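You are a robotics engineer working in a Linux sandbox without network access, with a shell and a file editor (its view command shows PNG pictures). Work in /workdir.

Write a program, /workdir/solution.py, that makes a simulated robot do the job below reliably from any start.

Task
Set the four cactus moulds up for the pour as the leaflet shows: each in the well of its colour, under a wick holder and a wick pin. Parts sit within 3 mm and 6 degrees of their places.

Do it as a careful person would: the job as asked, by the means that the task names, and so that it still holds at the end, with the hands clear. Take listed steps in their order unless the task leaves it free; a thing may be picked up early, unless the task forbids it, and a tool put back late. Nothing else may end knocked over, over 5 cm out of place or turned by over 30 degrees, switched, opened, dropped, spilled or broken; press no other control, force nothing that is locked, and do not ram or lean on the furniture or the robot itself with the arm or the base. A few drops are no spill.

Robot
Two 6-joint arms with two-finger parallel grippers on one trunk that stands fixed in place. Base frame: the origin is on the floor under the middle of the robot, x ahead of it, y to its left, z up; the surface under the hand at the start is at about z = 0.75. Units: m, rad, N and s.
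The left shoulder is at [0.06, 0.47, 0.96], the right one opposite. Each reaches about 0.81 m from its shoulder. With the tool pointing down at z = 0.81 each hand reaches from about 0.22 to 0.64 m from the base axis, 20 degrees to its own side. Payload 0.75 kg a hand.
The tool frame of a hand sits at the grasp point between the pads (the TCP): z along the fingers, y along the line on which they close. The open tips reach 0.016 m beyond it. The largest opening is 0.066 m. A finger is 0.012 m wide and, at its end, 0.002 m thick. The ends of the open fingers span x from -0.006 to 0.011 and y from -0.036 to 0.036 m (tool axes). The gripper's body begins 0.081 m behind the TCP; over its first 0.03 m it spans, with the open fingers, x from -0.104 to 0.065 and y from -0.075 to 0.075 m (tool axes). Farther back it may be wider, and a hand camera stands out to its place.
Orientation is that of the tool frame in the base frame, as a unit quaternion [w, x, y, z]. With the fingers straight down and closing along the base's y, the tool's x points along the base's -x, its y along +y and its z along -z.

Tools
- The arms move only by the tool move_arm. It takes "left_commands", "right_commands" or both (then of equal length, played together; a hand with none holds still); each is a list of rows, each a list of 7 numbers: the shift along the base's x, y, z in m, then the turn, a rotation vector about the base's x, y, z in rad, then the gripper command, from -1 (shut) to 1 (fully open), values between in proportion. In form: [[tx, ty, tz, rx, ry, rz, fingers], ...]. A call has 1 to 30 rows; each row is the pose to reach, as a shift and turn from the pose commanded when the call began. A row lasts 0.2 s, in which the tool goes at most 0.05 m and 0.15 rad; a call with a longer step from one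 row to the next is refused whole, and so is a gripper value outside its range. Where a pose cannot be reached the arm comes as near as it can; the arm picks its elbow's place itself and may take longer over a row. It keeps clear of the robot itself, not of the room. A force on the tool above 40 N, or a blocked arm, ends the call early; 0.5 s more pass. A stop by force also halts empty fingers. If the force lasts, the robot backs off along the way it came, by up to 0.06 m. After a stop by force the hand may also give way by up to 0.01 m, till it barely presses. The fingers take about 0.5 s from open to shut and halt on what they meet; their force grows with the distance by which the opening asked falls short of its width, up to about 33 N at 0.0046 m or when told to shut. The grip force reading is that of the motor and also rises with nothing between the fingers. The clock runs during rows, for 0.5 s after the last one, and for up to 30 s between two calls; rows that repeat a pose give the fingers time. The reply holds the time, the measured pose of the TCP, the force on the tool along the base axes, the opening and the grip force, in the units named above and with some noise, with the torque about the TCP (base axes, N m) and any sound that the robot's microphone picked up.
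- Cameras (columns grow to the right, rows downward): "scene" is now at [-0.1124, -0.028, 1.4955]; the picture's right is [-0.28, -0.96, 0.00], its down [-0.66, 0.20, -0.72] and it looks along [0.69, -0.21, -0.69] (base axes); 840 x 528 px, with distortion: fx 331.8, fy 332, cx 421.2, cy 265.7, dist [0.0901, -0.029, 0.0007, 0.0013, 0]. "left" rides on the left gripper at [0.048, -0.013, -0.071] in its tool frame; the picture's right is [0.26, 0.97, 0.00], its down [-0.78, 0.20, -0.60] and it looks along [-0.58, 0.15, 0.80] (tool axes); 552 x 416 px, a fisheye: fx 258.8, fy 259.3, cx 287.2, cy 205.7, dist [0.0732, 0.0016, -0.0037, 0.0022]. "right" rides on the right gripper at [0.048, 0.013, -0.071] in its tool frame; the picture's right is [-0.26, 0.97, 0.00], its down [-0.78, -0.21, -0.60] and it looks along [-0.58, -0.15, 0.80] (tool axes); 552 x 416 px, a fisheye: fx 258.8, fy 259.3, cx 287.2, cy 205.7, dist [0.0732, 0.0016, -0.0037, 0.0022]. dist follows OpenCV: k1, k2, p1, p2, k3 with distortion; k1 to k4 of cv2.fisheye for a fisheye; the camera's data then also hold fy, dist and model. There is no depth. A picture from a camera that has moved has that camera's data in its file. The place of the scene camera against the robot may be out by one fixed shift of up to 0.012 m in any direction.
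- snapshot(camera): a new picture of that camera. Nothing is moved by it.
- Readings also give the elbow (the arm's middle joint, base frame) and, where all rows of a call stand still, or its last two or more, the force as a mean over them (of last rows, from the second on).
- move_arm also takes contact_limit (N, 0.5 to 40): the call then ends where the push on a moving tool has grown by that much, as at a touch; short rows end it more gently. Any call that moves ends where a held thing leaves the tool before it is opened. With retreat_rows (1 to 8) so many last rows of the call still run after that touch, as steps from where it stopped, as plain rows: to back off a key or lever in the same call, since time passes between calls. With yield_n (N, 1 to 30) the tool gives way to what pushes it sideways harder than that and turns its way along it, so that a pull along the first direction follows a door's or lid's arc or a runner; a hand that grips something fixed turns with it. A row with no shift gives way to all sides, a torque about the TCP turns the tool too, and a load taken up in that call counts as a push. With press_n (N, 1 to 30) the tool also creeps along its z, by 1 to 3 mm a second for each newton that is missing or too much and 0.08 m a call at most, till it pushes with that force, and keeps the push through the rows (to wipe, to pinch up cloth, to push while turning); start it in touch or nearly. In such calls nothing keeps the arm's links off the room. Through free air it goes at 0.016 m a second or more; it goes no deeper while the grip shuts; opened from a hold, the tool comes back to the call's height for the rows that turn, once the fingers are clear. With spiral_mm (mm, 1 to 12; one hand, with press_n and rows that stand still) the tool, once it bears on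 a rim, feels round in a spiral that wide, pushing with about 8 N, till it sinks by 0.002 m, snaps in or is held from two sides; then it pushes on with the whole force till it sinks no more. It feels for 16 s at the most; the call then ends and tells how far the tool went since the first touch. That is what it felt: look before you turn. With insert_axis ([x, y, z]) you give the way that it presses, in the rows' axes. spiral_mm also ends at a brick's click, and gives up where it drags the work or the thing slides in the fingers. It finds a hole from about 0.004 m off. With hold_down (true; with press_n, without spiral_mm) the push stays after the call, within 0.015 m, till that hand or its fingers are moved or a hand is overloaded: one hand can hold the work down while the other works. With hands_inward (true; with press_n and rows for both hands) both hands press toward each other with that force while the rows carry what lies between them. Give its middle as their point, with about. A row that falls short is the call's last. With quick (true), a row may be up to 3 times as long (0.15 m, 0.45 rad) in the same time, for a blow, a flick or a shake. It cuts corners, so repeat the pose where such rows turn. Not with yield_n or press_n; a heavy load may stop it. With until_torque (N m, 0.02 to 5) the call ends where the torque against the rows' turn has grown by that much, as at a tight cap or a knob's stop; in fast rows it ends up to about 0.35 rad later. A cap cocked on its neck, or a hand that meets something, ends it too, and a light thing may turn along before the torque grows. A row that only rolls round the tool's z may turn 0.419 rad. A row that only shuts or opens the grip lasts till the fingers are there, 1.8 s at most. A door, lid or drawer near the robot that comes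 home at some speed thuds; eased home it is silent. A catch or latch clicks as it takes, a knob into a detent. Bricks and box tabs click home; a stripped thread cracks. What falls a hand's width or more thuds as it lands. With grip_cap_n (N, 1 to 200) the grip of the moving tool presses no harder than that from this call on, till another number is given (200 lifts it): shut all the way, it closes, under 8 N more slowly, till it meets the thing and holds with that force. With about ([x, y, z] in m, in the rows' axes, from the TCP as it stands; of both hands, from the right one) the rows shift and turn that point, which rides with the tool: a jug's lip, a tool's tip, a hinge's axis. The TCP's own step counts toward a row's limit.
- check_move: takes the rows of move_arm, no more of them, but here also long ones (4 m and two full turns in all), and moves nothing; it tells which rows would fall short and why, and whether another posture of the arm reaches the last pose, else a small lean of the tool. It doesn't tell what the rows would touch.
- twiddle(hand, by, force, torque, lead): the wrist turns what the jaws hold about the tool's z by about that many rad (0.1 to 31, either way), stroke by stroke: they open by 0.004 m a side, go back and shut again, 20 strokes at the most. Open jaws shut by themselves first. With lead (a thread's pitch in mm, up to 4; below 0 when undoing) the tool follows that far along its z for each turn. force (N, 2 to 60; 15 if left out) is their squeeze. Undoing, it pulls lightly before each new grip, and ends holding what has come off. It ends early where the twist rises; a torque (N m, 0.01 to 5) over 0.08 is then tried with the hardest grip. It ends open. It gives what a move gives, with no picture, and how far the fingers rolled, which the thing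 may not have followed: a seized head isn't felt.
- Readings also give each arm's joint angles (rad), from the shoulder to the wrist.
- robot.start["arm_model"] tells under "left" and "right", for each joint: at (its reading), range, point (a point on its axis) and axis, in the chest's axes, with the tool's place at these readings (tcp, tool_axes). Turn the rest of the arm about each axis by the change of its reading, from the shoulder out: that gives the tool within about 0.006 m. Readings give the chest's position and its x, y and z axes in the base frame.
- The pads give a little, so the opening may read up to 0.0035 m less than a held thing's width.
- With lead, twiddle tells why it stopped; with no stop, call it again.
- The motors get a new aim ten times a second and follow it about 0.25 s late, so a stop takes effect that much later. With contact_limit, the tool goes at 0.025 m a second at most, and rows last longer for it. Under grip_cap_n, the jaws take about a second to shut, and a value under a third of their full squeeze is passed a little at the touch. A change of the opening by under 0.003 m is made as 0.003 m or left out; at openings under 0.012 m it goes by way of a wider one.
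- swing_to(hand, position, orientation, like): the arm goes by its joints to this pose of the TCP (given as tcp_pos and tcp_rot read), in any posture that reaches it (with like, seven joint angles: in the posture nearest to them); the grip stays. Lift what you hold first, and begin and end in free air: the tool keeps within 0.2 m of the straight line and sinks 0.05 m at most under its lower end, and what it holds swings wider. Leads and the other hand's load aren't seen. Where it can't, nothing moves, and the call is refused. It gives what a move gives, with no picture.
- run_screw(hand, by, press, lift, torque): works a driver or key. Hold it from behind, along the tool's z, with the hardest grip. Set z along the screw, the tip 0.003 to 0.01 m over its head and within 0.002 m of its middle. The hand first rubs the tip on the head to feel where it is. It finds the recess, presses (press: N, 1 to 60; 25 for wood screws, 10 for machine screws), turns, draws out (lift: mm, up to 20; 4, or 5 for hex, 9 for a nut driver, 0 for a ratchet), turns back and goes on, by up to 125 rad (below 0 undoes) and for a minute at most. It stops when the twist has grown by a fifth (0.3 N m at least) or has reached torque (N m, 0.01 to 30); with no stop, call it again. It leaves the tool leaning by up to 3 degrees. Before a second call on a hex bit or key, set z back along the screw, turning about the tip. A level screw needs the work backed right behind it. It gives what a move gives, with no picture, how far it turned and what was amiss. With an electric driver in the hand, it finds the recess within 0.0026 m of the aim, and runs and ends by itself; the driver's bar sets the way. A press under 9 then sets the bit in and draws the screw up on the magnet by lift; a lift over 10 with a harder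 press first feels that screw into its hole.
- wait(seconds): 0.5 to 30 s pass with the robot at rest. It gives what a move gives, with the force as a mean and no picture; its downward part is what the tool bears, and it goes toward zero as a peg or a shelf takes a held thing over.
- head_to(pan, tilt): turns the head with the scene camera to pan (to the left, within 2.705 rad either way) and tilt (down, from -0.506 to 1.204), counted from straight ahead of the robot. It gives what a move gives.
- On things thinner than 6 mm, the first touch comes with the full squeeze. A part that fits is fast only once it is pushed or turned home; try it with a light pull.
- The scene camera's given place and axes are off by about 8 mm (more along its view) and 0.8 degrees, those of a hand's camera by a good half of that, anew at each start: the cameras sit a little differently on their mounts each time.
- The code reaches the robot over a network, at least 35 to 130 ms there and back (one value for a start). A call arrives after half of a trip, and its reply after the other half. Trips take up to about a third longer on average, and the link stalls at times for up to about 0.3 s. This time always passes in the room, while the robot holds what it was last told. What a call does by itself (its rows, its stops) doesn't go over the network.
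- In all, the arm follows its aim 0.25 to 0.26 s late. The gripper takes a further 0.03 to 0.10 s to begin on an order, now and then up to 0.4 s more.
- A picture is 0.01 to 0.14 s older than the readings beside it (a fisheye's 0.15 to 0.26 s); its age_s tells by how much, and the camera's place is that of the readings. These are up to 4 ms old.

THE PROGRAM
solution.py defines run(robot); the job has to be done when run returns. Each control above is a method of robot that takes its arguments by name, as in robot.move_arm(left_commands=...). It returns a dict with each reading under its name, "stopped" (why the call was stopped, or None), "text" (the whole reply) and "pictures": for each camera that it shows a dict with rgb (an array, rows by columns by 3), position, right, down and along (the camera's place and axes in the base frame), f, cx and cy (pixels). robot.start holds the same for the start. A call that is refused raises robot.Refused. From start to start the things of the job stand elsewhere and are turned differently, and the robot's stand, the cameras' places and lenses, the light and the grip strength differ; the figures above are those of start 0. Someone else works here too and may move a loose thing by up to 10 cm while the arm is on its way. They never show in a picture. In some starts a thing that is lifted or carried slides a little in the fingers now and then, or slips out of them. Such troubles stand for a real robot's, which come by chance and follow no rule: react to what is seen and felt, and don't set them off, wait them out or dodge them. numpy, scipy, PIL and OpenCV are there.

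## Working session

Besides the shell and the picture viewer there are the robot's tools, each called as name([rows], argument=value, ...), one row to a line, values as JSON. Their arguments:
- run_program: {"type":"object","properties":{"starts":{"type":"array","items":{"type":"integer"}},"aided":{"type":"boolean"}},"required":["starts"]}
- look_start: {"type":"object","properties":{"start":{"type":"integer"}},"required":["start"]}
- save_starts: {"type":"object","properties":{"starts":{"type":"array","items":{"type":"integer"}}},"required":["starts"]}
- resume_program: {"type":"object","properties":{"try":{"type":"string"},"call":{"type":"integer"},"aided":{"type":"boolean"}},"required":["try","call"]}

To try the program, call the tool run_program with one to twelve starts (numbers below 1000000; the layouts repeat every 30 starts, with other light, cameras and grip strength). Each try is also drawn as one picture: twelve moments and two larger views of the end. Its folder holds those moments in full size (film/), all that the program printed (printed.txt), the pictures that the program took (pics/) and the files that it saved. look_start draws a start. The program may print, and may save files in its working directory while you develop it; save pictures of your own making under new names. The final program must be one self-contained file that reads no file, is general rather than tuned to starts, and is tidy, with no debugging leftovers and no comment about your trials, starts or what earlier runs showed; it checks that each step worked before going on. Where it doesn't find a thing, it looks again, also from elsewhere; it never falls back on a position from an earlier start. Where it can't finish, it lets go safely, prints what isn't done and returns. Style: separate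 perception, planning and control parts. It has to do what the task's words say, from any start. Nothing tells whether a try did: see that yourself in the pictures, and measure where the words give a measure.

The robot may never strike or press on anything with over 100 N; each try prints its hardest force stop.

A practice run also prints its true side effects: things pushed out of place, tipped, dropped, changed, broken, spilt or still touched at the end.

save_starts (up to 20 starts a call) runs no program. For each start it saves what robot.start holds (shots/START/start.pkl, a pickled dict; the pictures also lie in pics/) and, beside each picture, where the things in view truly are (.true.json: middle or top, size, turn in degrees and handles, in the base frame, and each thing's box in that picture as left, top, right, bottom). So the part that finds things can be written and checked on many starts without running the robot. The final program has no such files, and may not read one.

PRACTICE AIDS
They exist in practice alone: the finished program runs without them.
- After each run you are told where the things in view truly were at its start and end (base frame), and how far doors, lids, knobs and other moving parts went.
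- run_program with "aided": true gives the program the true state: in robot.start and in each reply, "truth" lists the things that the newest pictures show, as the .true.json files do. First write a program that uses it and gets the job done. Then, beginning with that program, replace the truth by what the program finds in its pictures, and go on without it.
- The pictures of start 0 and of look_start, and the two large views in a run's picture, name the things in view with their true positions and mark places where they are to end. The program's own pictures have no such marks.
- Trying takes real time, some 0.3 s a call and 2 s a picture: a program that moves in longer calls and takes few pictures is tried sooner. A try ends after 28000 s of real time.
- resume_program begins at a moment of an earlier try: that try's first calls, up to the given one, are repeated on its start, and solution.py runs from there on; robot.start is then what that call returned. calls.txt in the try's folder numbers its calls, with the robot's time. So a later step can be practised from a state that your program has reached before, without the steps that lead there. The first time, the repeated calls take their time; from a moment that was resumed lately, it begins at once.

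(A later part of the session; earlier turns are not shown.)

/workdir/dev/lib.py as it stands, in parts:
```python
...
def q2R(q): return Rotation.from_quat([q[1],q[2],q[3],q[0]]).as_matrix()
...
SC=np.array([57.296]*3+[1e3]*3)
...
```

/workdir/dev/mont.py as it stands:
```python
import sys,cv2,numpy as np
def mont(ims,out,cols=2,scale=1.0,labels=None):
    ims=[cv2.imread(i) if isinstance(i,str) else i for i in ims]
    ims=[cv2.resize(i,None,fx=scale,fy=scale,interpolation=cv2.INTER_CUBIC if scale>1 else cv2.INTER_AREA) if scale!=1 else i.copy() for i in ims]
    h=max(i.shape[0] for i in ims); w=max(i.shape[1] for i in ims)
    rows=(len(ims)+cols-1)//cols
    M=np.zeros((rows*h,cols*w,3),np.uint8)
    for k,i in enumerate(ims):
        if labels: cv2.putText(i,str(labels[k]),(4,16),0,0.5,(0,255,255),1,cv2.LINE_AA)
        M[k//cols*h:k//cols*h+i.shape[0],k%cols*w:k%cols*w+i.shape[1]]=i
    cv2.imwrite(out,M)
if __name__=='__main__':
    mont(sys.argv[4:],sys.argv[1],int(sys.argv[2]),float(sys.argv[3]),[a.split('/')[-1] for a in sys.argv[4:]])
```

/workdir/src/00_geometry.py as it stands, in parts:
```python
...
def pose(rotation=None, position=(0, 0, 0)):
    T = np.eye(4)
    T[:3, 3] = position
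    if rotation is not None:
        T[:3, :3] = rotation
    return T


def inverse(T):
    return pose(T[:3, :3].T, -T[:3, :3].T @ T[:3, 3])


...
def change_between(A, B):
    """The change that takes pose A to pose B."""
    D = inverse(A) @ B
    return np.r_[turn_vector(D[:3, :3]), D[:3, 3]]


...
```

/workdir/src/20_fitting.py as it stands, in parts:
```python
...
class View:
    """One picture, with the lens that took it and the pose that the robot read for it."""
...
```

```bash
cd /workdir; cat src/20_fitting.py src/40_kinematics.py; cat dev/lib.py dev/exp_ctl.py
```

```text
# ========================================================================== perception

class View:
    """One picture, with the lens that took it and the pose that the robot read for it."""

    def __init__(self, picture):
        self.rgb = np.asarray(picture["rgb"])
        self.image = cv2.GaussianBlur(self.rgb.astype(np.float32), (0, 0), 0.7)
        self.size = np.array(self.rgb.shape[1::-1])
        self.focal = np.array([picture["f"], picture.get("fy", picture["f"])])
        self.centre = np.array([picture["cx"], picture["cy"]])
        self.lens = np.r_[np.array(picture.get("dist", ()), float), np.zeros(5)]
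        self.fisheye = picture.get("model") == "fisheye"
        axes = np.array([picture["right"], picture["down"], picture["along"]]).T
        self.read = pose(Rotation.from_matrix(axes).as_matrix(), picture["position"])

    def project(self, points):
        """Pixels of points that are given in the camera's frame."""
        k = self.lens
        if self.fisheye:
            r = np.maximum(np.hypot(points[..., 0], points[..., 1]), 1e-12)
            angle = np.minimum(np.arctan2(r, points[..., 2]), 1.6)
            q = angle ** 2
            flat = points[..., :2] * (angle * (1 + q * (k[0] + q * (k[1] + q * (k[2] + q * k[3])))) / r)[..., None]
        else:
            x, y = np.moveaxis(points[..., :2] / np.maximum(points[..., 2:], 1e-3), -1, 0)
            q = np.minimum(x * x + y * y, 2.5)
            gain = 1 + q * (k[0] + q * (k[1] + q * k[4]))
            flat = np.stack([x * gain + 2 * k[2] * x * y + k[3] * (q + 2 * x * x),
                             y * gain + k[2] * (q + 2 * y * y) + 2 * k[3] * x * y], -1)
        return flat * self.focal + self.centre

    def slopes(self, points):
        """How the pixels of these points move with the points, (n, 2, 3)."""
        here = self.project(points)
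        return np.stack([(self.project(points + 1e-5 * axis) - here) / 1e-5 for axis in np.eye(3)], -1)

    def shows(self, pixels, margin=4):
        inside = np.all((pixels > margin) & (pixels < self.size - 1 - margin), -1)
        if self.fisheye:
            inside &= np.linalg.norm(pixels - self.size / 2, axis=-1) < 0.5 * self.size[0]
        return inside

    def sample(self, pixels, image=None):
        grid = np.asarray(pixels, np.float32).reshape(len(pixels), -1, 2)
        values = cv2.remap(self.image if image is None else image, grid[..., 0], grid[..., 1],
                           cv2.INTER_LINEAR, borderMode=cv2.BORDER_REPLICATE)
        return values.reshape(np.shape(pixels)[:-1] + (-1,))


class Body:
    """A shape at a pose; doubt is the covariance of that pose, or None where it counts as known."""

    def __init__(self, shape, at, doubt=None):
        self.shape, self.at, self.doubt = shape, at, doubt


def hidden(points, eye, bodies):
    """Which points a solid of these bodies hides from eye."""
    result = np.zeros(len(points), bool)
    for body in bodies:
        back = inverse(body.at)
        start = transform(back, points)
        way = transform(back, eye) - start
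        for faces in body.shape.solids:
            height, rate = start @ faces[:, :3].T + faces[:, 3], way @ faces[:, :3].T
            crossing = -height / np.where(np.abs(rate) < 1e-12, 1e-12, rate)
            enter = np.where(rate < 0, crossing, 0).max(1)
            leave = np.where(rate >= 0, crossing, 1).min(1)
            result |= np.maximum(enter, 0) < np.minimum(leave, 1)
    return result


def visible_edges(view, camera, body, others, clearance=1.2 * MM):
    """The edges of a body, in its own frame, that lie in the picture with nothing before or close beside them."""
    eye = camera[:3, 3]
    edges = body.shape.edges(transform(inverse(body.at), eye))
    edges = select(edges, view.shows(view.project(transform(inverse(camera) @ body.at, edges.point))))
    placed = moved_edges(edges, body.at)
    others = [other for other in others if other is not body]
    beside = np.vstack([placed.point + side * clearance * placed.outward for side in (-1, 1)])
    blocked = hidden(beside, eye, others).reshape(2, -1).any(0)
    if not isinstance(body.shape, Fingers):
        blocked |= hidden(placed.point + 0.3 * MM * placed.outward, eye, [body])
    return select(edges, ~blocked)


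def edge_pixels(view, seen):
    """Pixels, outward picture normals and pixel slopes of edges given in the camera's frame."""
    slopes = view.slopes(seen.point)
    tangent = unit(np.einsum("nij,nj->ni", slopes, seen.tangent))
    normal = tangent @ [[0, -1], [1, 0]]
    normal *= np.sign(np.einsum("ni,nij,nj->n", normal, slopes, seen.outward) + 1e-9)[:, None]
    return view.project(seen.point), normal, slopes


def search_edges(view, pixels, normals, steps, reach):
    """How far along its normal each edge truly lies, in pixels, and whether it was found."""
    offsets = np.arange(-reach - 1.5, reach + 1.51, 0.5)
    across = pixels[:, None] + offsets[:, None] * normals[:, None]
    along = (normals @ [[0, 1], [-1, 0]])[:, None]
    profile = sum(view.sample(across + k * along) for k in (-1, 0, 1)) / 3
    rise = profile[:, 4:] - profile[:, :-4]
    level = (profile[:, 4:] + profile[:, :-4]) / 2 + DARK_FLOOR
    expected = unit(steps)[:, None]
    free = ~steps.any(1)[:, None]

    def strength(gradient):
        match = np.sum(gradient * expected, 2)
        rest = gradient - match[..., None] * expected
        rest = np.linalg.norm(rest - rest.mean(2, keepdims=True), axis=2)
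        return np.where(free, np.linalg.norm(gradient, axis=2), match - 0.5 * rest)

    offsets, rows = offsets[2:-2], np.arange(len(pixels))
    score = strength(rise / level)
    peak = (score[:, 1:-1] >= score[:, :-2]) & (score[:, 1:-1] >= score[:, 2:])
    full = np.where(free[:, 0], 0.3, 0.45 * np.linalg.norm(steps, axis=1))[:, None]
    merit = peak * np.minimum(score[:, 1:-1] / full, 1) * np.exp(-0.4 * (offsets[1:-1] / reach) ** 2)
    best = np.argmax(merit, 1) + 1
    found = peak[rows, best - 1] & (score[rows, best] > np.maximum(0.2 * full[:, 0], 0.04))
    even = rise / level[rows, best][:, None]
    even = np.where(free, np.linalg.norm(even, axis=2), np.sum(even * expected, 2))
    near = np.clip(best[:, None] + [-1, 0, 1], 1, even.shape[1] - 2)
    best = near[rows, np.argmax(even[rows[:, None], near], 1)]
    before, top, after = (even[rows, best + k] for k in (-1, 0, 1))
    fraction = np.clip(0.5 * (before - after) / np.minimum(before - 2 * top + after, -1e-9), -1, 1)
    return offsets[best] + 0.5 * fraction, found


# camera pose and its covariance; per body: pose, covariance, edges matched, edges looked for
Fit = namedtuple("Fit", "camera doubt bodies")
BodyFit = namedtuple("BodyFit", "at doubt matched sought")
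PIXEL_NOISE = 0.6


def fit(view, camera, doubt, bodies, blockers=(), first=None, reaches=(6, 4, 2.5, 1.5, 1.5)):
    """Adjusts the camera (if doubt is given) and each doubtful body till their edges lie on the picture's.

    The given poses are the prior.  first maps "camera" or a body to another pose to begin from.
    """
    first = first or {}
    priors = [camera] + [body.at for body in bodies]
    doubts = [doubt] + [body.doubt for body in bodies]
    now = [first.get("camera", camera)] + [first.get(body, body.at) for body in bodies]
    free = [k for k, d in enumerate(doubts) if d is not None]
    place = {k: slice(6 * i, 6 * i + 6) for i, k in enumerate(free)}
    stiffness = np.zeros((6 * len(free),) * 2)
    for k in free:
        stiffness[place[k], place[k]] = np.linalg.inv(doubts[k])

    for round_, reach in enumerate(reaches):
        if round_ % 2 == 0:
            placed = [Body(body.shape, at) for body, at in zip(bodies, now[1:])]
            edges = [visible_edges(view, now[0], body, placed + list(blockers)) for body in placed]
        owner = np.repeat(np.arange(1, len(now)), [len(e.point) for e in edges])
        if not len(owner):
            return Fit(now[0], doubt, [BodyFit(body.at, body.doubt, 0, 0) for body in bodies])
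        relative = [inverse(now[0]) @ at for at in now]
        seen = join([moved_edges(e, T) for e, T in zip(edges, relative[1:])])
        pixels, normals, slopes = edge_pixels(view, seen)
        offset, found = search_edges(view, pixels, normals, seen.step, reach)
        pull = np.einsum("ni,nij->nj", normals, slopes)
        lever = np.hstack([np.cross(seen.point, pull), pull])
        jacobian = np.zeros((len(owner), len(stiffness)))
        for k in free:
            if k == 0:
                jacobian[:, place[k]] = -lever
            else:
                jacobian[owner == k, place[k]] = lever[owner == k] @ adjoint(relative[k])
        strayed = np.concatenate([change_between(priors[k], now[k]) for k in free] + [[]])
        change = np.zeros(len(stiffness))
        for scale in (0.8 * reach, 0.5 * reach, 0.3 * reach, 0.3 * reach):
            weight = found * seen.weight ** 2 / (1 + ((offset - jacobian @ change) / scale) ** 2) ** 2 / PIXEL_NOISE ** 2
            information = jacobian.T @ (jacobian * weight[:, None]) + stiffness
            change = np.linalg.solve(information, jacobian.T @ (weight * offset) - stiffness @ strayed)
        for k in free:
            now[k] = nudged(now[k], change[place[k]])

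    matched = found & (np.abs(offset - jacobian @ change) < 1.0)
    covariance = np.linalg.inv(information)
    after = [covariance[place[k], place[k]] if k in place else None for k in range(len(now))]
    return Fit(now[0], after[0], [BodyFit(now[k], after[k], int(matched[owner == k].sum()), int((owner == k).sum()))
                                  for k in range(1, len(now))])


def rough_changes(view, seen, to_camera, doubt, count=3, limit=76):
    """Likely changes of a pose whose doubt is too wide for fit, best first.

    seen are the edges in the camera's frame; to_camera takes a change of that pose to their motion in this frame.
    """
    if len(seen.point) < 8:
        return [np.zeros(6)]
    rng = np.random.default_rng(0)
    seen = select(seen, rng.permutation(len(seen.point))[:220])
    pixels, normals, slopes = edge_pixels(view, seen)
    motion = np.concatenate([np.cross(seen.point[:, None], slopes), slopes], 2) @ to_camera
    radius = int(np.clip(3 * np.sqrt(np.einsum("nij,jk,nik->n", motion, doubt, motion).max()), 12, limit) / 2)
    logs = np.log(cv2.GaussianBlur(view.image, (0, 0), 0.8) + DARK_FLOOR)
    rises = np.concatenate(np.gradient(logs, axis=(1, 0)), 2)
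    rises = np.pad(rises, ((2 * radius + 2,) * 2, (2 * radius + 2,) * 2, (0, 0)))
    maps = np.empty((len(pixels), 2 * radius + 1, 2 * radius + 1), np.float32)
    for k, (u, v) in enumerate(np.round(pixels).astype(int) + 2):
        patch = rises[v:v + 4 * radius + 1, u:u + 4 * radius + 1]
        step = seen.step[k] if seen.step[k].any() else np.full(3, 0.3)
        match = patch @ np.outer(normals[k], step / (0.2 * step @ step)).astype(np.float32).ravel()
        match = np.clip(match if seen.step[k].any() else np.abs(match), 0, 1)
        near = 0.5 * cv2.dilate(match, np.ones((3, 3))) + 0.5 * cv2.dilate(match, np.ones((7, 7)))
        maps[k] = near[::2, ::2]
    stiffness = np.linalg.inv(doubt)
    moves = (motion / 2).reshape(-1, 6).T.astype(np.float32)

    def merit(changes):
        cell = np.clip(changes.astype(np.float32) @ moves + (radius + 0.5), 0, 2 * radius).astype(np.int32)
        support = maps[np.arange(len(maps)), cell[:, 1::2], cell[:, ::2]].mean(1)
        return support - 0.004 * np.sum((changes @ stiffness) * changes, 1)

    metric = np.einsum("nij,nik->jk", motion, motion) / len(motion)

    def best_apart(changes, keep, apart):
        order = changes[np.argsort(-merit(changes))[:600]]
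        kept = []
        while len(order) and len(kept) < keep:
            kept.append(order[0])
            gap = order - order[0]
            order = order[np.sum((gap @ metric) * gap, 1) > apart ** 2]
        return np.array(kept)

    changes = rng.standard_normal((12000, 6)) @ np.linalg.cholesky(doubt).T * 1.2
    for keep, pixels_off in ((40, 4.0), (20, 2.5), (10, 1.2)):
        kept = best_apart(changes, keep, pixels_off)
        jitter = np.linalg.cholesky(np.linalg.inv(metric / pixels_off ** 2 + 2 * stiffness))
        changes = np.vstack([kept, np.repeat(kept, 100, 0) + rng.standard_normal((100 * len(kept), 6)) @ jitter.T * 0.7])
    return list(best_apart(changes, count, 4.0))


def share_matched(fits):
    return sum(f.matched for f in fits) / max(sum(f.sought for f in fits), 1)


def locate_camera(view, camera, doubt, bodies, blockers=()):
    """Fits a camera whose pose may be well off, trying the likely rough poses in turn."""
    everything = list(bodies) + list(blockers)
    seen = join([moved_edges(visible_edges(view, camera, body, everything), inverse(camera) @ body.at) for body in bodies])
    best = None
    for change in rough_changes(view, seen, -np.eye(6), doubt):
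        result = fit(view, camera, doubt, bodies, blockers, {"camera": nudged(camera, change)})
        if best is None or sum(f.matched for f in result.bodies) > sum(f.matched for f in best.bodies):
            best = result
        if share_matched(best.bodies) > 0.7:
            break
    return best


def locate_body(view, camera, body, blockers=()):
    """Fits one body whose pose may be well off, from a known camera pose."""
    relative = inverse(camera) @ body.at
    seen = moved_edges(visible_edges(view, camera, body, blockers), relative)
    best = None
    for change in rough_changes(view, seen, adjoint(relative), body.doubt):
        result = fit(view, camera, None, [body], blockers, {body: nudged(body.at, change)}, (4, 3, 2, 1.5, 1.5)).bodies[0]
        if best is None or result.matched > best.matched:
            best = result
        if share_matched([best]) > 0.8:
            break
    return best


# ============================================================================ planning

class Kinematics:
    """One arm's chain of six joints, from the robot's own model of it."""
    USED = [0, 1, 3, 4, 5, 6]           # the third of the seven joint readings is a dummy

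    def __init__(self, model, chest):
        self.home, self.limits = np.array(model["at"])[self.USED], np.array(model["range"])[self.USED]
        self.points = transform(chest, np.array(model["point"])[self.USED])
        self.axes = unit(np.array(model["axis"])[self.USED]) @ chest[:3, :3].T
        self.tool = chest @ pose(Rotation.from_matrix(np.array(model["tool_axes"]).T).as_matrix(), model["tcp"])
        self.shoulder, elbow, wrist = self.points[[1, 2, 4]]
        self.span = np.linalg.norm(elbow - self.shoulder) + np.linalg.norm(wrist - elbow)
        self.wrist = transform(inverse(self.tool), wrist)

    def forward(self, joints):
        """The tool's pose, and how it changes with each joint."""
        T, points, axes = np.eye(4), np.empty((6, 3)), np.empty((6, 3))
        for k in range(6):
            points[k], axes[k] = T[:3, :3] @ self.points[k] + T[:3, 3], T[:3, :3] @ self.axes[k]
            R = turn(self.axes[k] * (joints[k] - self.home[k]))
            T = T @ pose(R, self.points[k] - R @ self.points[k])
        T = T @ self.tool
        return T, np.vstack([(axes @ T[:3, :3]).T, (np.cross(axes, T[:3, 3] - points) @ T[:3, :3]).T])

    def solve(self, target, near):
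        """The joints near these that give the target pose, or None."""
        joints = np.array(near, float)
        for _ in range(25):
            T, jacobian = self.forward(joints)
            error = change_between(T, target)
            if np.abs(error).max() < 2e-6:
                return joints
            step = np.linalg.solve(jacobian.T @ jacobian + 1e-7 * np.eye(6), jacobian.T @ error)
            joints += step * min(1, 0.3 / np.abs(step).max())
        return None
import glob,pickle,sys,time,json
exec(''.join(open(f).read() for f in sorted(glob.glob('/workdir/src/*.py'))))
sys.path.insert(0,'/workdir/dev')
from mont import mont
np.set_printoptions(precision=2,suppress=True,linewidth=200)
def q2R(q): return Rotation.from_quat([q[1],q[2],q[3],q[0]]).as_matrix()
def dots(view,uv,scale=2,col=(0,255,0),im=None):
    if im is None: im=cv2.resize(view.rgb[...,::-1],None,fx=scale,fy=scale,interpolation=cv2.INTER_CUBIC)
    for u in np.asarray(uv).reshape(-1,2):
        if np.all(np.abs(u)<5000): cv2.circle(im,(int(((u[0]+.5)*scale-.5)*8),int(((u[1]+.5)*scale-.5)*8)),7,col,-1,cv2.LINE_AA,3)
    return im
def overlay(view,camera,bodies,blockers=(),scale=1.6):
    im=dots(view,[],scale)
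    for b in bodies:
        e=moved_edges(visible_edges(view,camera,b,list(bodies)+list(blockers)),inverse(camera)@b.at)
        if not len(e.point): continue
        px,n,_=edge_pixels(view,e); o,f=search_edges(view,px,n,e.step,1.5); g=f&(np.abs(o)<1)
        dots(view,px[g],scale,(0,255,0),im); dots(view,px[~g],scale,(0,0,255),im)
    return im
SC=np.array([57.296]*3+[1e3]*3)
def kit(S,d=True):
    S=np.array([S[0],S[1],0.759]); B=[Body(Stand(),pose(None,S)),Body(Board(),pose(None,S+[-0.06,0,0]))]
    B+=[Body(Holder(),pose(None,S+[0,-0.21-0.04*i,0.012])) for i in range(4)]
    B+=[Body(Pin(),pose(None,S+[-0.13,-0.17-0.05*i,0.003])) for i in range(4)]
    B+=[Body(Mould(c),pose(None,S+o),spread(0.01,[2,2,.01]) if d else None) for c,o in zip(COLOURS,([-.1,.217,0],[0,.217,0],[-.1,.305,0],[0,.305,0]))]
    return B
import pickle
class Drive:
    def __init__(s,robot,side):
        s.robot,s.side=robot,side; st=robot.start
        s.kin=Kinematics(st['arm_model'][side],pose(np.array(st['chest axes']).T,st['chest position']))
        s.state=np.array([[0,19,8,0,-2,1],[3,14,10,1.5,5,3]]).T*1e-3
        s.cov=np.array([np.diag([a,b])**2 for a,b in zip([2,8,8,2,4,2],[1,4,4,1,2,1])])*1e-6
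        s.take(st); s.grip=1.; s.log=[]
    def take(s,r):
        w,x,y,z=r[s.side+'_tcp_rot']; s.read=pose(Rotation.from_quat([x,y,z,w]).as_matrix(),r[s.side+'_tcp_pos'])
        s.raw=np.array(r[s.side+'_joint angles'])[Kinematics.USED]; s.joints=s.kin.solve(s.read,s.raw); s.reply=r
    def swing(s,T):
        x,y,z,w=Rotation.from_matrix(T[:3,:3]).as_quat()
        s.take(s.robot.swing_to(hand=s.side,position=T[:3,3].tolist(),orientation=[w,x,y,z])); s.aim=T
    def send(s,cmds):
        T=[s.kin.forward(c)[0] for c in cmds]
        for i in range(0,len(T),30):
            rows=[[*(t[:3,3]-s.aim[:3,3]),*turn_vector(t[:3,:3]@s.aim[:3,:3].T),s.grip] for t in T[i:i+30]]
            s.take(s.robot.move_arm(**{s.side+'_commands':np.array(rows).tolist()})); s.aim=T[i:i+30][-1]
    def go(s,target,tag,hold=3,relax=True,rows=2):
        q0=s.joints; q1=s.kin.solve(target,q0); ch=change_between(s.read,target)
        n=int(np.ceil(max(np.linalg.norm(ch[:3])/0.06,np.linalg.norm(ch[3:])/0.02)))+rows-1
        u=np.sin(np.arange(1,n+1)/n*np.pi/2) if n<6 else (1-np.cos(np.arange(1,n+1)/n*np.pi))/2
        Q=[q0]
        for a in u: Q.append(s.kin.solve(nudged(s.read,ch*a),Q[-1]))
        Q=np.array(Q); b,d=s.state.T
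        sig=np.clip(np.diff(Q,axis=0)/np.diff(np.r_[0,u])[:,None]/0.3e-3,-1,1)
        C=list(Q[1:]-b+d*sig); drive=C[-1]; C+=[drive]*hold
        if relax: C+=[q1-b]
        s.send(C)
        z=s.joints-drive
        for j in range(6):
            s.cov[j][0,0]+=(0.03*np.linalg.norm(q1-q0)*[.3,1,1,.3,.5,.3][j])**2+(0.2e-3)**2; s.cov[j][1,1]+=(0.1e-3)**2
            if abs(sig[-1][j])==1:
                H=np.array([1,-sig[-1][j]]); Kk=s.cov[j]@H/(H@s.cov[j]@H+(1.2e-3)**2)
                s.state[j]+=Kk*(z[j]-H@s.state[j]); s.cov[j]-=np.outer(Kk,H@s.cov[j])
        s.log.append(dict(tag=tag,q0=q0,q1=q1,q=s.joints,raw=s.raw,C=np.array(C),sig=sig[-1],state=s.state.copy(),target=target,read=s.read,t=s.reply['t'],force=s.reply[s.side+'_force'],stopped=s.reply['stopped']))
    def snap(s):
        p=s.robot.snapshot(camera=s.side)['pictures'][s.side]; s.log[-1]['pic']=dict(p)
DOWN=np.diag([-1.,1,-1])
def run(robot):
    S=[np.array(t['centre']) for t in robot.start['truth'] if t['name']=='mould stand'][0]
    rng=np.random.default_rng(0)
    l=Drive(robot,'left'); l.swing(pose(DOWN,[0.33,0.42,1.0]))
    a=Drive(robot,'right'); a.swing(pose(DOWN,[S[0]-0.03,S[1]-0.15,0.95]))
    for k,(y,tilt) in enumerate([(-0.12,0),(-0.04,10),(0.04,25)]):
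        T=pose(turn(Y*-tilt*DEG)@DOWN,[S[0],S[1]+y,0.87])
        a.go(shifted(T,Z*0.03),'far'); a.go(T,'down30'); a.go(T,'fix'); a.go(T,'fix')
        for i in range(8):
            U=shifted(T,np.r_[rng.normal(0,1.5e-3,2),0.012]); a.go(U,'up')
            U=shifted(U,np.r_[rng.normal(0,1e-3,2),-0.010]); a.go(U,'down10')
            if k==0: a.snap()
            for _ in range(2):
                a.go(U,'fix')
            U=shifted(U,np.r_[rng.normal(0,.7e-3,2),0]); a.go(U,'side')
            if k==0: a.snap()
            a.go(U,'fix')
            U=shifted(a.read,[0,0,-0.004]); a.go(U,'down4')
        r=robot.wait(seconds=5); q=a.joints; a.take(r); print('creep',((a.joints-q)*1e3).round(1))
    pickle.dump(dict(log=a.log,S=S,model=robot.start['arm_model']),open('log.pkl','wb'))
```

View /workdir/start0/pics/000_scene.png

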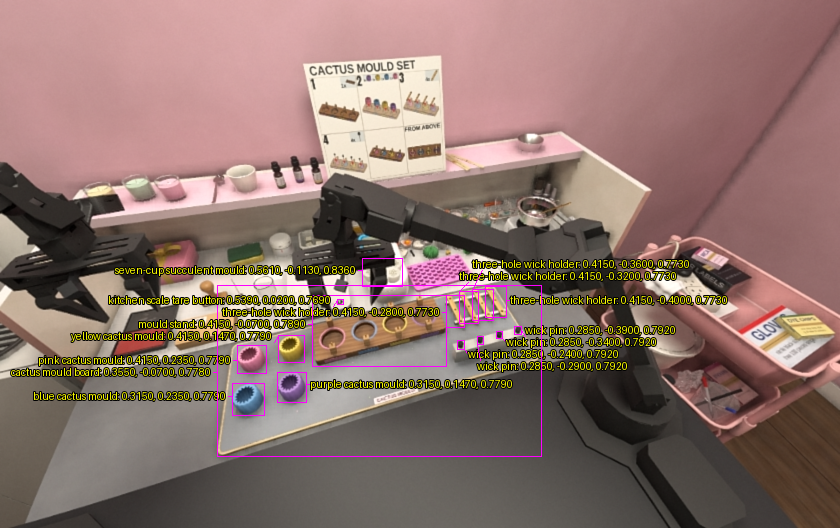

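```bash
cd /workdir; ls v | head -50; ls runs runs/006_start0 runs/006_start0/pics | head -90; python3 -c "
import json,pickle
t=json.load(open('shots/0/pics/000_scene.true.json'))
print(type(t))
for x in (t if isinstance(t,list) else t.get('things',t)): print(x)
s=pickle.load(open('shots/0/start.pkl','rb'))
print(s['arm_model'])
"; cat dev/cal2.py dev/fing1.py
```

```text
a.png
b.png
board.png
leaf.png
m0.png
m12.png
m24.png
runs:
003_start26
004_start0
005_start0
006_start0
006_start1
006_start3
007_start0
007_start3
008_start0
009_start0
010_start0

runs/006_start0:
calls.txt
film
film.png
log.pkl
pics
printed.txt
solution.py

runs/006_start0/pics:
000_left.json
000_left.png
000_right.json
000_right.png
000_scene.json
000_scene.png
004_right.json
004_right.png
006_right.json
006_right.png
008_right.json
008_right.png
010_right.json
010_right.png
013_right.json
013_right.png
015_right.json
015_right.png
018_right.json
018_right.png
020_right.json
020_right.png
022_right.json
022_right.png
025_right.json
025_right.png
027_right.json
027_right.png
029_right.json
029_right.png
031_right.json
031_right.png
034_right.json
034_right.png
036_right.json
036_right.png
039_right.json
039_right.png
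041_right.json
041_right.png
044_right.json
044_right.png
046_right.json
046_right.png
048_right.json
048_right.png
051_right.json
051_right.png
053_right.json
053_right.png
055_right.json
055_right.png
058_right.json
058_right.png
060_right.json
060_right.png
062_right.json
062_right.png
065_right.json
065_right.png
067_right.json
067_right.png
069_right.json
069_right.png
072_right.json
072_right.png
074_right.json
<class 'dict'>
{'name': 'pink cactus mould', 'centre': [0.415, 0.235, 0.779], 'size': [0.051, 0.051, 0.04], 'yaw': -90.0, 'tilt': 0, 'foot_top_z': [0.759, 0.799], 'box': [237, 345, 266, 373]}
{'name': 'three-hole wick holder', 'centre': [0.415, -0.28, 0.773], 'size': [0.014, 0.112, 0.005], 'yaw': -90.0, 'tilt': 0, 'foot_top_z': [0.771, 0.776], 'box': [446, 295, 464, 327]}
{'name': 'wick pin', 'centre': [0.285, -0.24, 0.792], 'size': [0.014, 0.014, 0.06], 'yaw': -90.0, 'tilt': 0, 'foot_top_z': [0.761, 0.822], 'box': [457, 340, 464, 349]}
{'name': 'blue cactus mould', 'centre': [0.315, 0.235, 0.779], 'size': [0.051, 0.051, 0.04], 'yaw': -90.0, 'tilt': 0, 'foot_top_z': [0.759, 0.799], 'box': [232, 383, 264, 415]}
{'name': 'three-hole wick holder', 'centre': [0.415, -0.32, 0.773], 'size': [0.014, 0.112, 0.005], 'yaw': -90.0, 'tilt': 0, 'foot_top_z': [0.771, 0.776], 'box': [459, 291, 478, 323]}
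{'name': 'wick pin', 'centre': [0.285, -0.29, 0.792], 'size': [0.014, 0.014, 0.06], 'yaw': -90.0, 'tilt': 0, 'foot_top_z': [0.761, 0.822], 'box': [477, 336, 483, 344]}
{'name': 'yellow cactus mould', 'centre': [0.415, 0.147, 0.779], 'size': [0.051, 0.051, 0.04], 'yaw': -90.0, 'tilt': 0, 'foot_top_z': [0.759, 0.799], 'box': [278, 335, 304, 362]}
{'name': 'three-hole wick holder', 'centre': [0.415, -0.36, 0.773], 'size': [0.014, 0.112, 0.005], 'yaw': -90.0, 'tilt': 0, 'foot_top_z': [0.771, 0.776], 'box': [472, 289, 493, 320]}
{'name': 'wick pin', 'centre': [0.285, -0.34, 0.792], 'size': [0.014, 0.014, 0.06], 'yaw': -90.0, 'tilt': 0, 'foot_top_z': [0.761, 0.822], 'box': [496, 331, 502, 338]}
{'name': 'purple cactus mould', 'centre': [0.315, 0.147, 0.779], 'size': [0.051, 0.051, 0.04], 'yaw': -90.0, 'tilt': 0, 'foot_top_z': [0.759, 0.799], 'box': [277, 372, 306, 402]}
{'name': 'three-hole wick holder', 'centre': [0.415, -0.4, 0.773], 'size': [0.014, 0.112, 0.005], 'yaw': -90.0, 'tilt': 0, 'foot_top_z': [0.771, 0.776], 'box': [485, 286, 506, 317]}
{'name': 'wick pin', 'centre': [0.285, -0.39, 0.792], 'size': [0.014, 0.014, 0.06], 'yaw': -90.0, 'tilt': 0, 'foot_top_z': [0.761, 0.822], 'box': [514, 326, 521, 334]}
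{'name': 'cactus mould board', 'centre': [0.355, -0.07, 0.778], 'size': [0.72, 0.26, 0.056], 'yaw': -90.0, 'tilt': 0, 'foot_top_z': [0.75, 0.806], 'box': [217, 285, 541, 456]}
{'name': 'mould stand', 'centre': [0.415, -0.07, 0.789], 'size': [0.33, 0.108, 0.06], 'yaw': -90.0, 'tilt': 0, 'foot_top_z': [0.759, 0.819], 'box': [312, 295, 446, 366]}
{'name': 'seven-cup succulent mould', 'centre': [0.561, -0.113, 0.836], 'size': [0.116, 0.106, 0.024], 'yaw': -80.0, 'tilt': 0, 'foot_top_z': [0.824, 0.848], 'box': [362, 258, 402, 286]}
{'name': 'kitchen scale tare button', 'centre': [0.539, 0.02, 0.769], 'handles': [[0.539, 0.02, 0.771]], 'moves': 'slides', 'axis': [0.0, 0.0, -1.0], 'now': -0.0, 'shut_open': [0.0, 0.002], 'box': [337, 299, 343, 304]}
{'left': {'at': [0.5716, -0.12374, 0.0, 1.58389, 0.00105, 1.69437, 0.57037], 'range': [[-3.05433, 3.05433], [-1.81514, 1.22173], [0.0, 0.0], [0.03491, 3.10669], [-3.05433, 3.05433], [-1.8326, 2.19911], [-3.05433, 3.05433]], 'point': [[0.06, 0.47, -0.0481], [0.06, 0.47, 0.0], [0.06, 0.47, 0.0], [0.0785, 0.4581, 0.3051], [0.2457, 0.3505, 0.3271], [0.3293, 0.2968, 0.3382], [0.3281, 0.2974, 0.2335]], 'axis': [[0.0, 0.0, -1.0], [0.541, 0.841, 0.0], [0.0, 0.0, 0.0], [0.541, 0.841, 0.0], [-0.8359, 0.5377, -0.1104], [0.5411, 0.8409, -0.001], [0.0114, -0.0061, 0.9999]], 'slides': [False, False, False, False, False, False, False], 'tcp': [0.3271, 0.298, 0.1385], 'tool_axes': [[-0.9999, 0.0005, 0.0106], [0.0006, 1.0, 0.0061], [-0.0106, 0.0061, -0.9999]]}, 'right': {'at': [1.102, 0.60406, 0.0, 0.70127, 0.00035, 1.85424, 1.09834], 'range': [[-3.05433, 3.05433], [-1.81514, 1.22173], [0.0, 0.0], [0.03491, 3.10669], [-3.05433, 3.05433], [-1.8326, 2.19911], [-3.05433, 3.05433]], 'point': [[0.06, -0.47, -0.048], [0.06, -0.47, 0.0], [0.06, -0.47, 0.0],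 [0.1591, -0.2742, 0.2131], [0.2463, -0.1021, 0.2655], [0.2899, -0.016, 0.2918], [0.289, -0.0176, 0.1871]], 'axis': [[0.0, 0.0, 1.0], [-0.8921, 0.4518, 0.0], [0.0, 0.0, 0.0], [-0.8921, 0.4518, 0.0], [0.4359, 0.8609, 0.2623], [-0.8922, 0.4517, 0.0004], [-0.0085, -0.0159, -0.9998]], 'slides': [False, False, False, False, False, False, False], 'tcp': [0.2883, -0.0192, 0.0921], 'tool_axes': [[-1.0, -0.003, 0.0077], [-0.0032, 0.9999, -0.0159], [-0.0077, -0.0159, -0.9998]]}}
exec(open('/workdir/dev/lib.py').read())
_,MNT=pickle.load(open('dev/fing1.pkl','rb')); _,NOM=None,None
sys.modules.setdefault('vis',__import__('vis'))
NOM=pickle.load(open('dev/fing.pkl','rb'))[1]
out=[];ims=[]
for s in (0,3,1):
    L=pickle.load(open(f'runs/006_start{s}/log.pkl','rb')); B=kit(L[0]['S'])
    for e in L:
        if 'pic' in e and e['cam']!='scene' and e['tag'] in('','grip1'):
            h=e['cam']; v=View(e['pic']); M=MNT[s,h]; tool=v.read@inverse(NOM[h]); cam=tool@M
            doubt=adjoint(inverse(M))@spread(3.5,7)@adjoint(inverse(M)).T
            t=time.time(); F=Fingers(last[h+'_gripper_width'])
            r=locate_camera(v,cam,doubt,B,[Body(F,tool)])
            r=fit(v,cam,doubt,B,[Body(F,r.camera@inverse(M))],{'camera':r.camera},(2,1.5,1.5))
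            true=r.camera@inverse(M)
            out.append((s,h,np.array(last[h+'_joint angles']),tool,true,r,v,M,L[0]['S']))
            if s==0: print(h[0],(tool[:3,3]-L[0]['S'])*1e3//1,'rot(w)',turn_vector(true[:3,:3]@tool[:3,:3].T)*57.3,'pos',(true[:3,3]-tool[:3,3])*1e3,'m %.2f %d'%(share_matched(r.bodies),sum(b.sought for b in r.bodies)),'t %.1f'%(time.time()-t))
            if len(out) in(5,12,29,31): ims.append(overlay(v,r.camera,B,[Body(F,true)]))
        elif 'left_tcp_pos' in e: last=e
print([round(share_matched(o[5].bodies),2) for o in out])
pickle.dump([(o[0],o[1],o[2],o[3],o[4],o[5].camera,share_matched(o[5].bodies),o[6].__dict__,o[7],o[8]) for o in out],open('dev/cal2.pkl','wb'))
mont(ims,'v/a.png',2)
import sys; sys.path.insert(0,'dev')
from edges import *
from kin import q2R
import pickle
from mont import mont
from scipy.optimize import least_squares
D,NOM=pickle.load(open('dev/fing.pkl','rb'))
D=[d for d in D if d[2]>0.01]
for s in range(30):
    st=pickle.load(open(f'shots/{s}/start.pkl','rb'))
    for h in('left','right'): D.append((s,h,0.066,View(st['pictures'][h]),None,'start'))
keys=sorted({(d[0],d[1]) for d in D})
# lines (mm): x,y at the tip, x,y at z=-25; y counted outward from the pad
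par=dict(tz=16,nx=6,fx=-6,ty=2,ty0=0,o_x=14,o_y=20,f_x=-10,f_y=0.5,n_x=12,n_y=0.5,fy0=0,ny0=0,ox0=6,tzf=16)
names=[k for k in par if k not in('tz','ty0','nx')]
def lines(p,w,eye):
    out=[]
    for sg in(-1,1):
        Ls=[('out',(p['ox0'],p['ty'],p['tz']),(p['o_x'],p['o_y'],-25),.08,.7,12,(1,1,0))]
        if sg*eye[1]<w/2-0.003:
            Ls+=[('tip',(p['nx'],p['ty0'],p['tz']),(p['fx'],p['ty0'],p['tzf']),.2,.8,5,(0,0,1)),('far',(p['fx'],p['fy0'],p['tzf']),(p['f_x'],p['f_y'],-25),.1,1.3,14,(-1,-1,0))]
        elif sg*eye[1]>w/2+0.004: Ls+=[('near',(p['nx'],p['ny0'],p['tz']),(p['n_x'],p['n_y'],-25),.1,.7,8,(0,-1,0))]
        for nm,a,b,t0,t1,n,o in Ls:
            a=np.array(a)*1e-3;b=np.array(b)*1e-3; P,Dd,O=seg(a+(b-a)*t0,a+(b-a)*t1,n,o); P[:,1]+=w/2
            out.append((P*[1,sg,1],Dd*[1,sg,1],O*[1,sg,1],[nm+str(sg)]*n))
    return [np.concatenate(a) for a in zip(*out)]
def dsearch(view,uv,n,half,step=0.5):
    o=np.arange(-half-3,half+3.01,step); prof=view.sample(uv[:,None]+o[None,:,None]*n[:,None]).max(2)
    g=(prof[:,2:]-prof[:,:-2])[:,4:-4]; inner=prof[:,:-10]; o=o[5:-5]
    sc=np.minimum(g,25)*(inner<75)+g*0.01
    i=np.argmax(sc[:,1:-1],1)+1; r=np.arange(len(i)); a,b,c=g[r,i-1],g[r,i],g[r,i+1]
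    return o[i]+step*0.5*np.clip((a-c)/np.minimum(a-2*b+c,-1e-6),-1,1),(b>8)&(inner[r,i]<75)
off={k:np.zeros(6) for k in keys}
def cam(d,o): return NOM[d[1]]@pose(rotv(o[:3]),o[3:])
for it,half in enumerate((22,14,8,4,2,2)):
    M=[]
    for d in D:
        T=cam(d,off[d[:2]]); P,Dd,O,g=lines(par,d[2],T[:3,3]); uv,n=normals(d[3],inv(T),P,Dd,O); o,ok=dsearch(d[3],uv,n,half); M.append((ok,uv+o[:,None]*n,n,T[:3,3],g))
    def rd(i,p,o):
        d=D[i]; ok,e,n,eye,g=M[i]; return np.sum((d[3].project(tf(inv(cam(d,o)),lines(p,d[2],eye)[0][ok]))-e[ok])*n[ok],1)
    for k in keys:
        idx=[i for i,d in enumerate(D) if d[:2]==k]
        off[k]=least_squares(lambda o:np.concatenate([rd(i,par,o) for i in idx]+[o[:3]/0.005*.3,o[3:]/0.003*.3]),off[k],loss='cauchy',f_scale=half/4,x_scale=1e-3).x
    if it>0:
        kk=[k for k in keys if k[0] in(0,1,3)]; idx=[i for i,d in enumerate(D) if d[:2] in kk]
        def res(x):
            p=dict(par); p.update(zip(names,x)); oo={k:x[len(names)+6*j:][:6]*1e-3 for j,k in enumerate(kk)}
            return np.concatenate([rd(i,p,oo[D[i][:2]]) for i in idx]+[np.r_[o[:3]/0.005,o[3:]/0.003]*.3 for o in oo.values()]+[(x[:len(names)]-[par[n] for n in names])*.05])
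        sol=least_squares(res,np.r_[[par[n] for n in names],np.concatenate([off[k]*1e3 for k in kk])],loss='cauchy',f_scale=half/4,max_nfev=10); par.update(zip(names,sol.x))
        for j,k in enumerate(kk): off[k]=sol.x[len(names)+6*j:][:6]*1e-3
        print(half,{k:round(float(v),2) for k,v in par.items()},np.median(np.abs(sol.fun)))
r=np.concatenate([rd(i,par,off[D[i][:2]]) for i in idx]); gg=np.concatenate([np.char.add(M[i][4][M[i][0]],D[i][1][0]) for i in idx])
print({str(g):(round(float(np.median(r[gg==g])),2),round(float(np.median(np.abs(r[gg==g]))),2)) for g in sorted(set(gg))})
for h in('left','right'):
    A=np.array([np.r_[NOM[h][:3,:3]@off[k][:3]*57.3,NOM[h][:3,:3]@off[k][3:]*1e3] for k in keys if k[1]==h]); print(h,np.round(A.mean(0),2),np.round(A.std(0),2),np.round(np.abs(A).max(0),1))
pickle.dump((par,{k:NOM[k[1]]@pose(rotv(o[:3]),o[3:]) for k,o in off.items()}),open('dev/fing1.pkl','wb'))
G=[]
for i,d in enumerate(D):
    if d[5]=='start':
        k=d[:2]; r=rd(i,par,off[k]); good=(np.abs(r)<0.6).sum()
        if good>48: G.append(np.r_[NOM[k[1]][:3,:3]@off[k][:3]*57.3,NOM[k[1]][:3,:3]@off[k][3:]*1e3,k[1]=='left'])
G=np.array(G); print(len(G)); 
for m in (0,1): print(m,np.round(G[G[:,6]==m].mean(0),2),np.round(G[G[:,6]==m].std(0),2),np.round(np.abs(G[G[:,6]==m]).max(0),1),(G[:,6]==m).sum())
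```

```bash
cd /workdir; cat > dev/t0.py <<'E'
exec(open('/workdir/dev/lib.py').read())
D=pickle.load(open('dev/cal2.pkl','rb'))
print(len(D))
for i,d in enumerate(D[:42]): print(i,d[0],d[1][0],((d[3][:3,3]-d[9])*1e3).round(),(d[3][:3,2]).round(2),(d[3][:3,0]).round(2),round(d[6],2))
E
python3 dev/t0.py; cat dev/mont.py; python3 -c "
import pickle
d=pickle.load(open('dev/fing.pkl','rb'))[1]
import numpy as np
np.set_printoptions(precision=5,suppress=True)
print(d)"
```

```text
125
0 0 r [  -2. -252.  119.] [ 0.    0.01 -1.  ] [-1. -0. -0.] 0.91
1 0 r [   1. -299.   59.] [-0.    0.01 -1.  ] [-1.  0.  0.] 0.84
2 0 r [  -3. -224.   48.] [-0.01 -0.   -1.  ] [-1.    0.    0.01] 0.88
3 0 r [ -46. -246.  108.] [-0.01 -0.   -1.  ] [-1.    0.    0.01] 0.9
4 0 r [-120. -299.   96.] [-0. -0. -1.] [-1.   -0.01  0.  ] 0.9
5 0 r [-124. -205.   80.] [ 0.01 -0.   -1.  ] [-1.    0.   -0.01] 0.87
6 0 r [-107. -196.   88.] [ 0.2   0.27 -0.94] [-0.6  -0.73 -0.33] 0.8
7 0 r [  -4. -251.   92.] [ 0.43 -0.01 -0.9 ] [-0.9  -0.   -0.43] 0.83
8 0 r [   4. -122.  110.] [ 0.01 -0.01 -1.  ] [-1.    0.   -0.01] 0.89
9 0 r [   3. -119.   74.] [ 0.  0. -1.] [-1.  0. -0.] 0.87
10 0 r [  -3. -119.   61.] [ 0.24 -0.01 -0.97] [-0.97 -0.01 -0.24] 0.83
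11 0 r [   2. -120.   72.] [ 0.51 -0.   -0.86] [-0.86 -0.   -0.51] 0.83
12 0 r [ -2. -43.  87.] [ 0.51  0.01 -0.86] [-0.86 -0.   -0.51] 0.85
13 0 r [ -0. -37.  80.] [-0.   -0.01 -1.  ] [-1.    0.01  0.  ] 0.88
14 0 r [ 1. 40. 89.] [ 0.  0. -1.] [-1.  0. -0.] 0.87
15 0 r [-1. 41. 79.] [ 0.33 -0.02 -0.94] [-0.94 -0.01 -0.33] 0.87
16 0 r [ 2. 40. 91.] [ 0.19  0.27 -0.94] [-0.62 -0.72 -0.33] 0.89
17 0 r [ -1. 120. 100.] [ 0.52 -0.01 -0.85] [-0.85 -0.02 -0.52] 0.89
18 0 r [  1. 119.  75.] [ 0.25  0.3  -0.92] [-0.6  -0.69 -0.39] 0.85
19 0 r [ -0. 120. 102.] [ 0.39  0.47 -0.79] [-0.5  -0.61 -0.61] 0.82
20 0 r [-100.   51.   89.] [ 0.12  0.14 -0.98] [-0.63 -0.75 -0.19] 0.89
21 0 r [-98.   0.  76.] [ 0.02 -0.01 -1.  ] [-1.   -0.   -0.02] 0.93
22 0 r [-52. -40. 124.] [-0.   -0.03 -1.  ] [-0.86  0.5  -0.01] 0.87
23 0 r [-49. -40. 136.] [-0.04  0.01 -1.  ] [-0.77 -0.64  0.03] 0.86
24 0 r [-31. -39. 172.] [ 0.01 -0.01 -1.  ] [-1.   -0.01 -0.01] 0.83
25 0 r [-30. -40. 174.] [ 0.01 -0.01 -1.  ] [-1.   -0.01 -0.01] 0.84
26 0 l [-34. 304. 130.] [-0.01  0.01 -1.  ] [-1.   -0.    0.01] 0.8
27 0 l [ -2. 298.  69.] [-0.  0. -1.] [-1.    0.01  0.  ] 0.75
28 0 l [  2. 219.  61.] [ 0.01  0.   -1.  ] [-1.   -0.   -0.01] 0.84
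29 0 l [-98. 219.  55.] [-0.    0.01 -1.  ] [-1.  0.  0.] 0.82
30 0 l [-102.  298.   76.] [ 0.   -0.01 -1.  ] [-1. -0. -0.] 0.85
31 0 l [-98. 251.  80.] [ 0.22 -0.25 -0.94] [-0.67  0.66 -0.33] 0.7
32 0 l [ -5. 215.  84.] [ 0.25 -0.25 -0.94] [-0.66  0.67 -0.35] 0.86
33 0 l [  2. 220.  81.] [ 0.5   0.01 -0.86] [-0.86  0.01 -0.5 ] 0.85
34 0 l [ -1. 118.  79.] [ 0.01  0.01 -1.  ] [-1.   -0.01 -0.01] 0.88
35 0 l [  1. 121.  68.] [ 0.4   0.02 -0.91] [-0.91  0.01 -0.4 ] 0.91
36 0 l [ -2. 119.  82.] [ 0.27 -0.31 -0.91] [-0.65  0.64 -0.41] 0.93
37 0 l [-0. 40. 91.] [ 0.31 -0.31 -0.9 ] [-0.64  0.63 -0.44] 0.88
38 0 l [ 0. 43. 66.] [ 0.42 -0.41 -0.81] [-0.57  0.57 -0.59] 0.82
39 0 l [-99.  98.  88.] [ 0.14 -0.13 -0.98] [-0.7   0.69 -0.19] 0.76
40 0 l [-102.  119.   91.] [ 0.03  0.   -1.  ] [-1.    0.01 -0.03] 0.85
41 0 l [-29. 180. 148.] [-0.02  0.02 -1.  ] [-1.   -0.01  0.02] 0.8
import sys,cv2,numpy as np
def mont(ims,out,cols=2,scale=1.0,labels=None):
    ims=[cv2.imread(i) if isinstance(i,str) else i for i in ims]
    ims=[cv2.resize(i,None,fx=scale,fy=scale,interpolation=cv2.INTER_CUBIC if scale>1 else cv2.INTER_AREA) if scale!=1 else i.copy() for i in ims]
    h=max(i.shape[0] for i in ims); w=max(i.shape[1] for i in ims)
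    rows=(len(ims)+cols-1)//cols
    M=np.zeros((rows*h,cols*w,3),np.uint8)
    for k,i in enumerate(ims):
        if labels: cv2.putText(i,str(labels[k]),(4,16),0,0.5,(0,255,255),1,cv2.LINE_AA)
        M[k//cols*h:k//cols*h+i.shape[0],k%cols*w:k%cols*w+i.shape[1]]=i
    cv2.imwrite(out,M)
if __name__=='__main__':
    mont(sys.argv[4:],sys.argv[1],int(sys.argv[2]),float(sys.argv[3]),[a.split('/')[-1] for a in sys.argv[4:]])Traceback (most recent call last):
  File "<string>", line 3, in <module>
    d=pickle.load(open('dev/fing.pkl','rb'))[1]
      ~~~~~~~~~~~^^^^^^^^^^^^^^^^^^^^^^^^^^^
ModuleNotFoundError: No module named 'vis'
```

```bash
cd /workdir; cat > dev/t0.py <<'E'
exec(open('/workdir/dev/lib.py').read())
D=pickle.load(open('dev/cal2.pkl','rb'))
ims=[D[i][7]['rgb'][...,::-1] for i in (0,2,5,9,11,28)]
mont(ims,'v/a.png',3,1.0,[0,2,5,9,11,28])
sys.modules.setdefault('vis',__import__('vis'))
NOM=pickle.load(open('dev/fing.pkl','rb'))[1]
np.set_printoptions(precision=5)
print(NOM)
for s in (0,1,2,7):
    st=pickle.load(open(f'shots/{s}/start.pkl','rb'))
    for h in ('left','right'):
        T=pose(q2R(st[h+'_tcp_rot']),st[h+'_tcp_pos']); v=View(st['pictures'][h]); print(s,h,change_between(NOM[h],inverse(T)@v.read)*SC,v.focal,v.centre)
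print(st['pictures']['left'].keys())
E
python3 dev/t0.py
```

```text
{'left': array([[ 0.25634, -0.77564, -0.57678,  0.04832],
       [ 0.96659,  0.20579,  0.15284, -0.01237],
       [ 0.00015, -0.59668,  0.80248, -0.07082],
       [ 0.     ,  0.     ,  0.     ,  1.     ]]), 'right': array([[-0.25589, -0.77619, -0.57624,  0.04771],
       [ 0.9667 , -0.20538, -0.15264,  0.01289],
       [ 0.00013, -0.59611,  0.8029 , -0.07038],
       [ 0.     ,  0.     ,  0.     ,  1.     ]])}
0 left [ 0.04941 -0.0166   0.04007  0.4021  -0.06317  0.11766] [258.8 259.3] [287.2 205.7]
0 right [-0.0346  -0.0402   0.0415  -0.12388 -0.12161  0.21355] [258.8 259.3] [287.2 205.7]
1 left [ 0.03576  0.09123 -0.00859 -0.11254 -0.13916 -0.04054] [258.8 259.3] [287.2 205.7]
1 right [ 0.03298  0.0814   0.01634 -0.14954 -0.21274 -0.0739 ] [258.8 259.3] [287.2 205.7]
2 left [ 0.0927   0.01147 -0.04316 -0.57988 -0.07858 -0.15689] [258.8 259.3] [287.2 205.7]
2 right [ 0.06282  0.06574 -0.00845 -0.10201 -0.36256 -0.59121] [258.8 259.3] [287.2 205.7]
7 left [ 0.00243 -0.05596 -0.07332 -0.64695 -0.08346 -0.00451] [258.8 259.3] [287.2 205.7]
7 right [-0.02982 -0.08319 -0.0647  -0.17037 -0.462   -0.2792 ] [258.8 259.3] [287.2 205.7]
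dict_keys(['position', 'right', 'down', 'along', 'f', 'cx', 'cy', 'fy', 'dist', 'model', 'age_s', 'rgb'])
```

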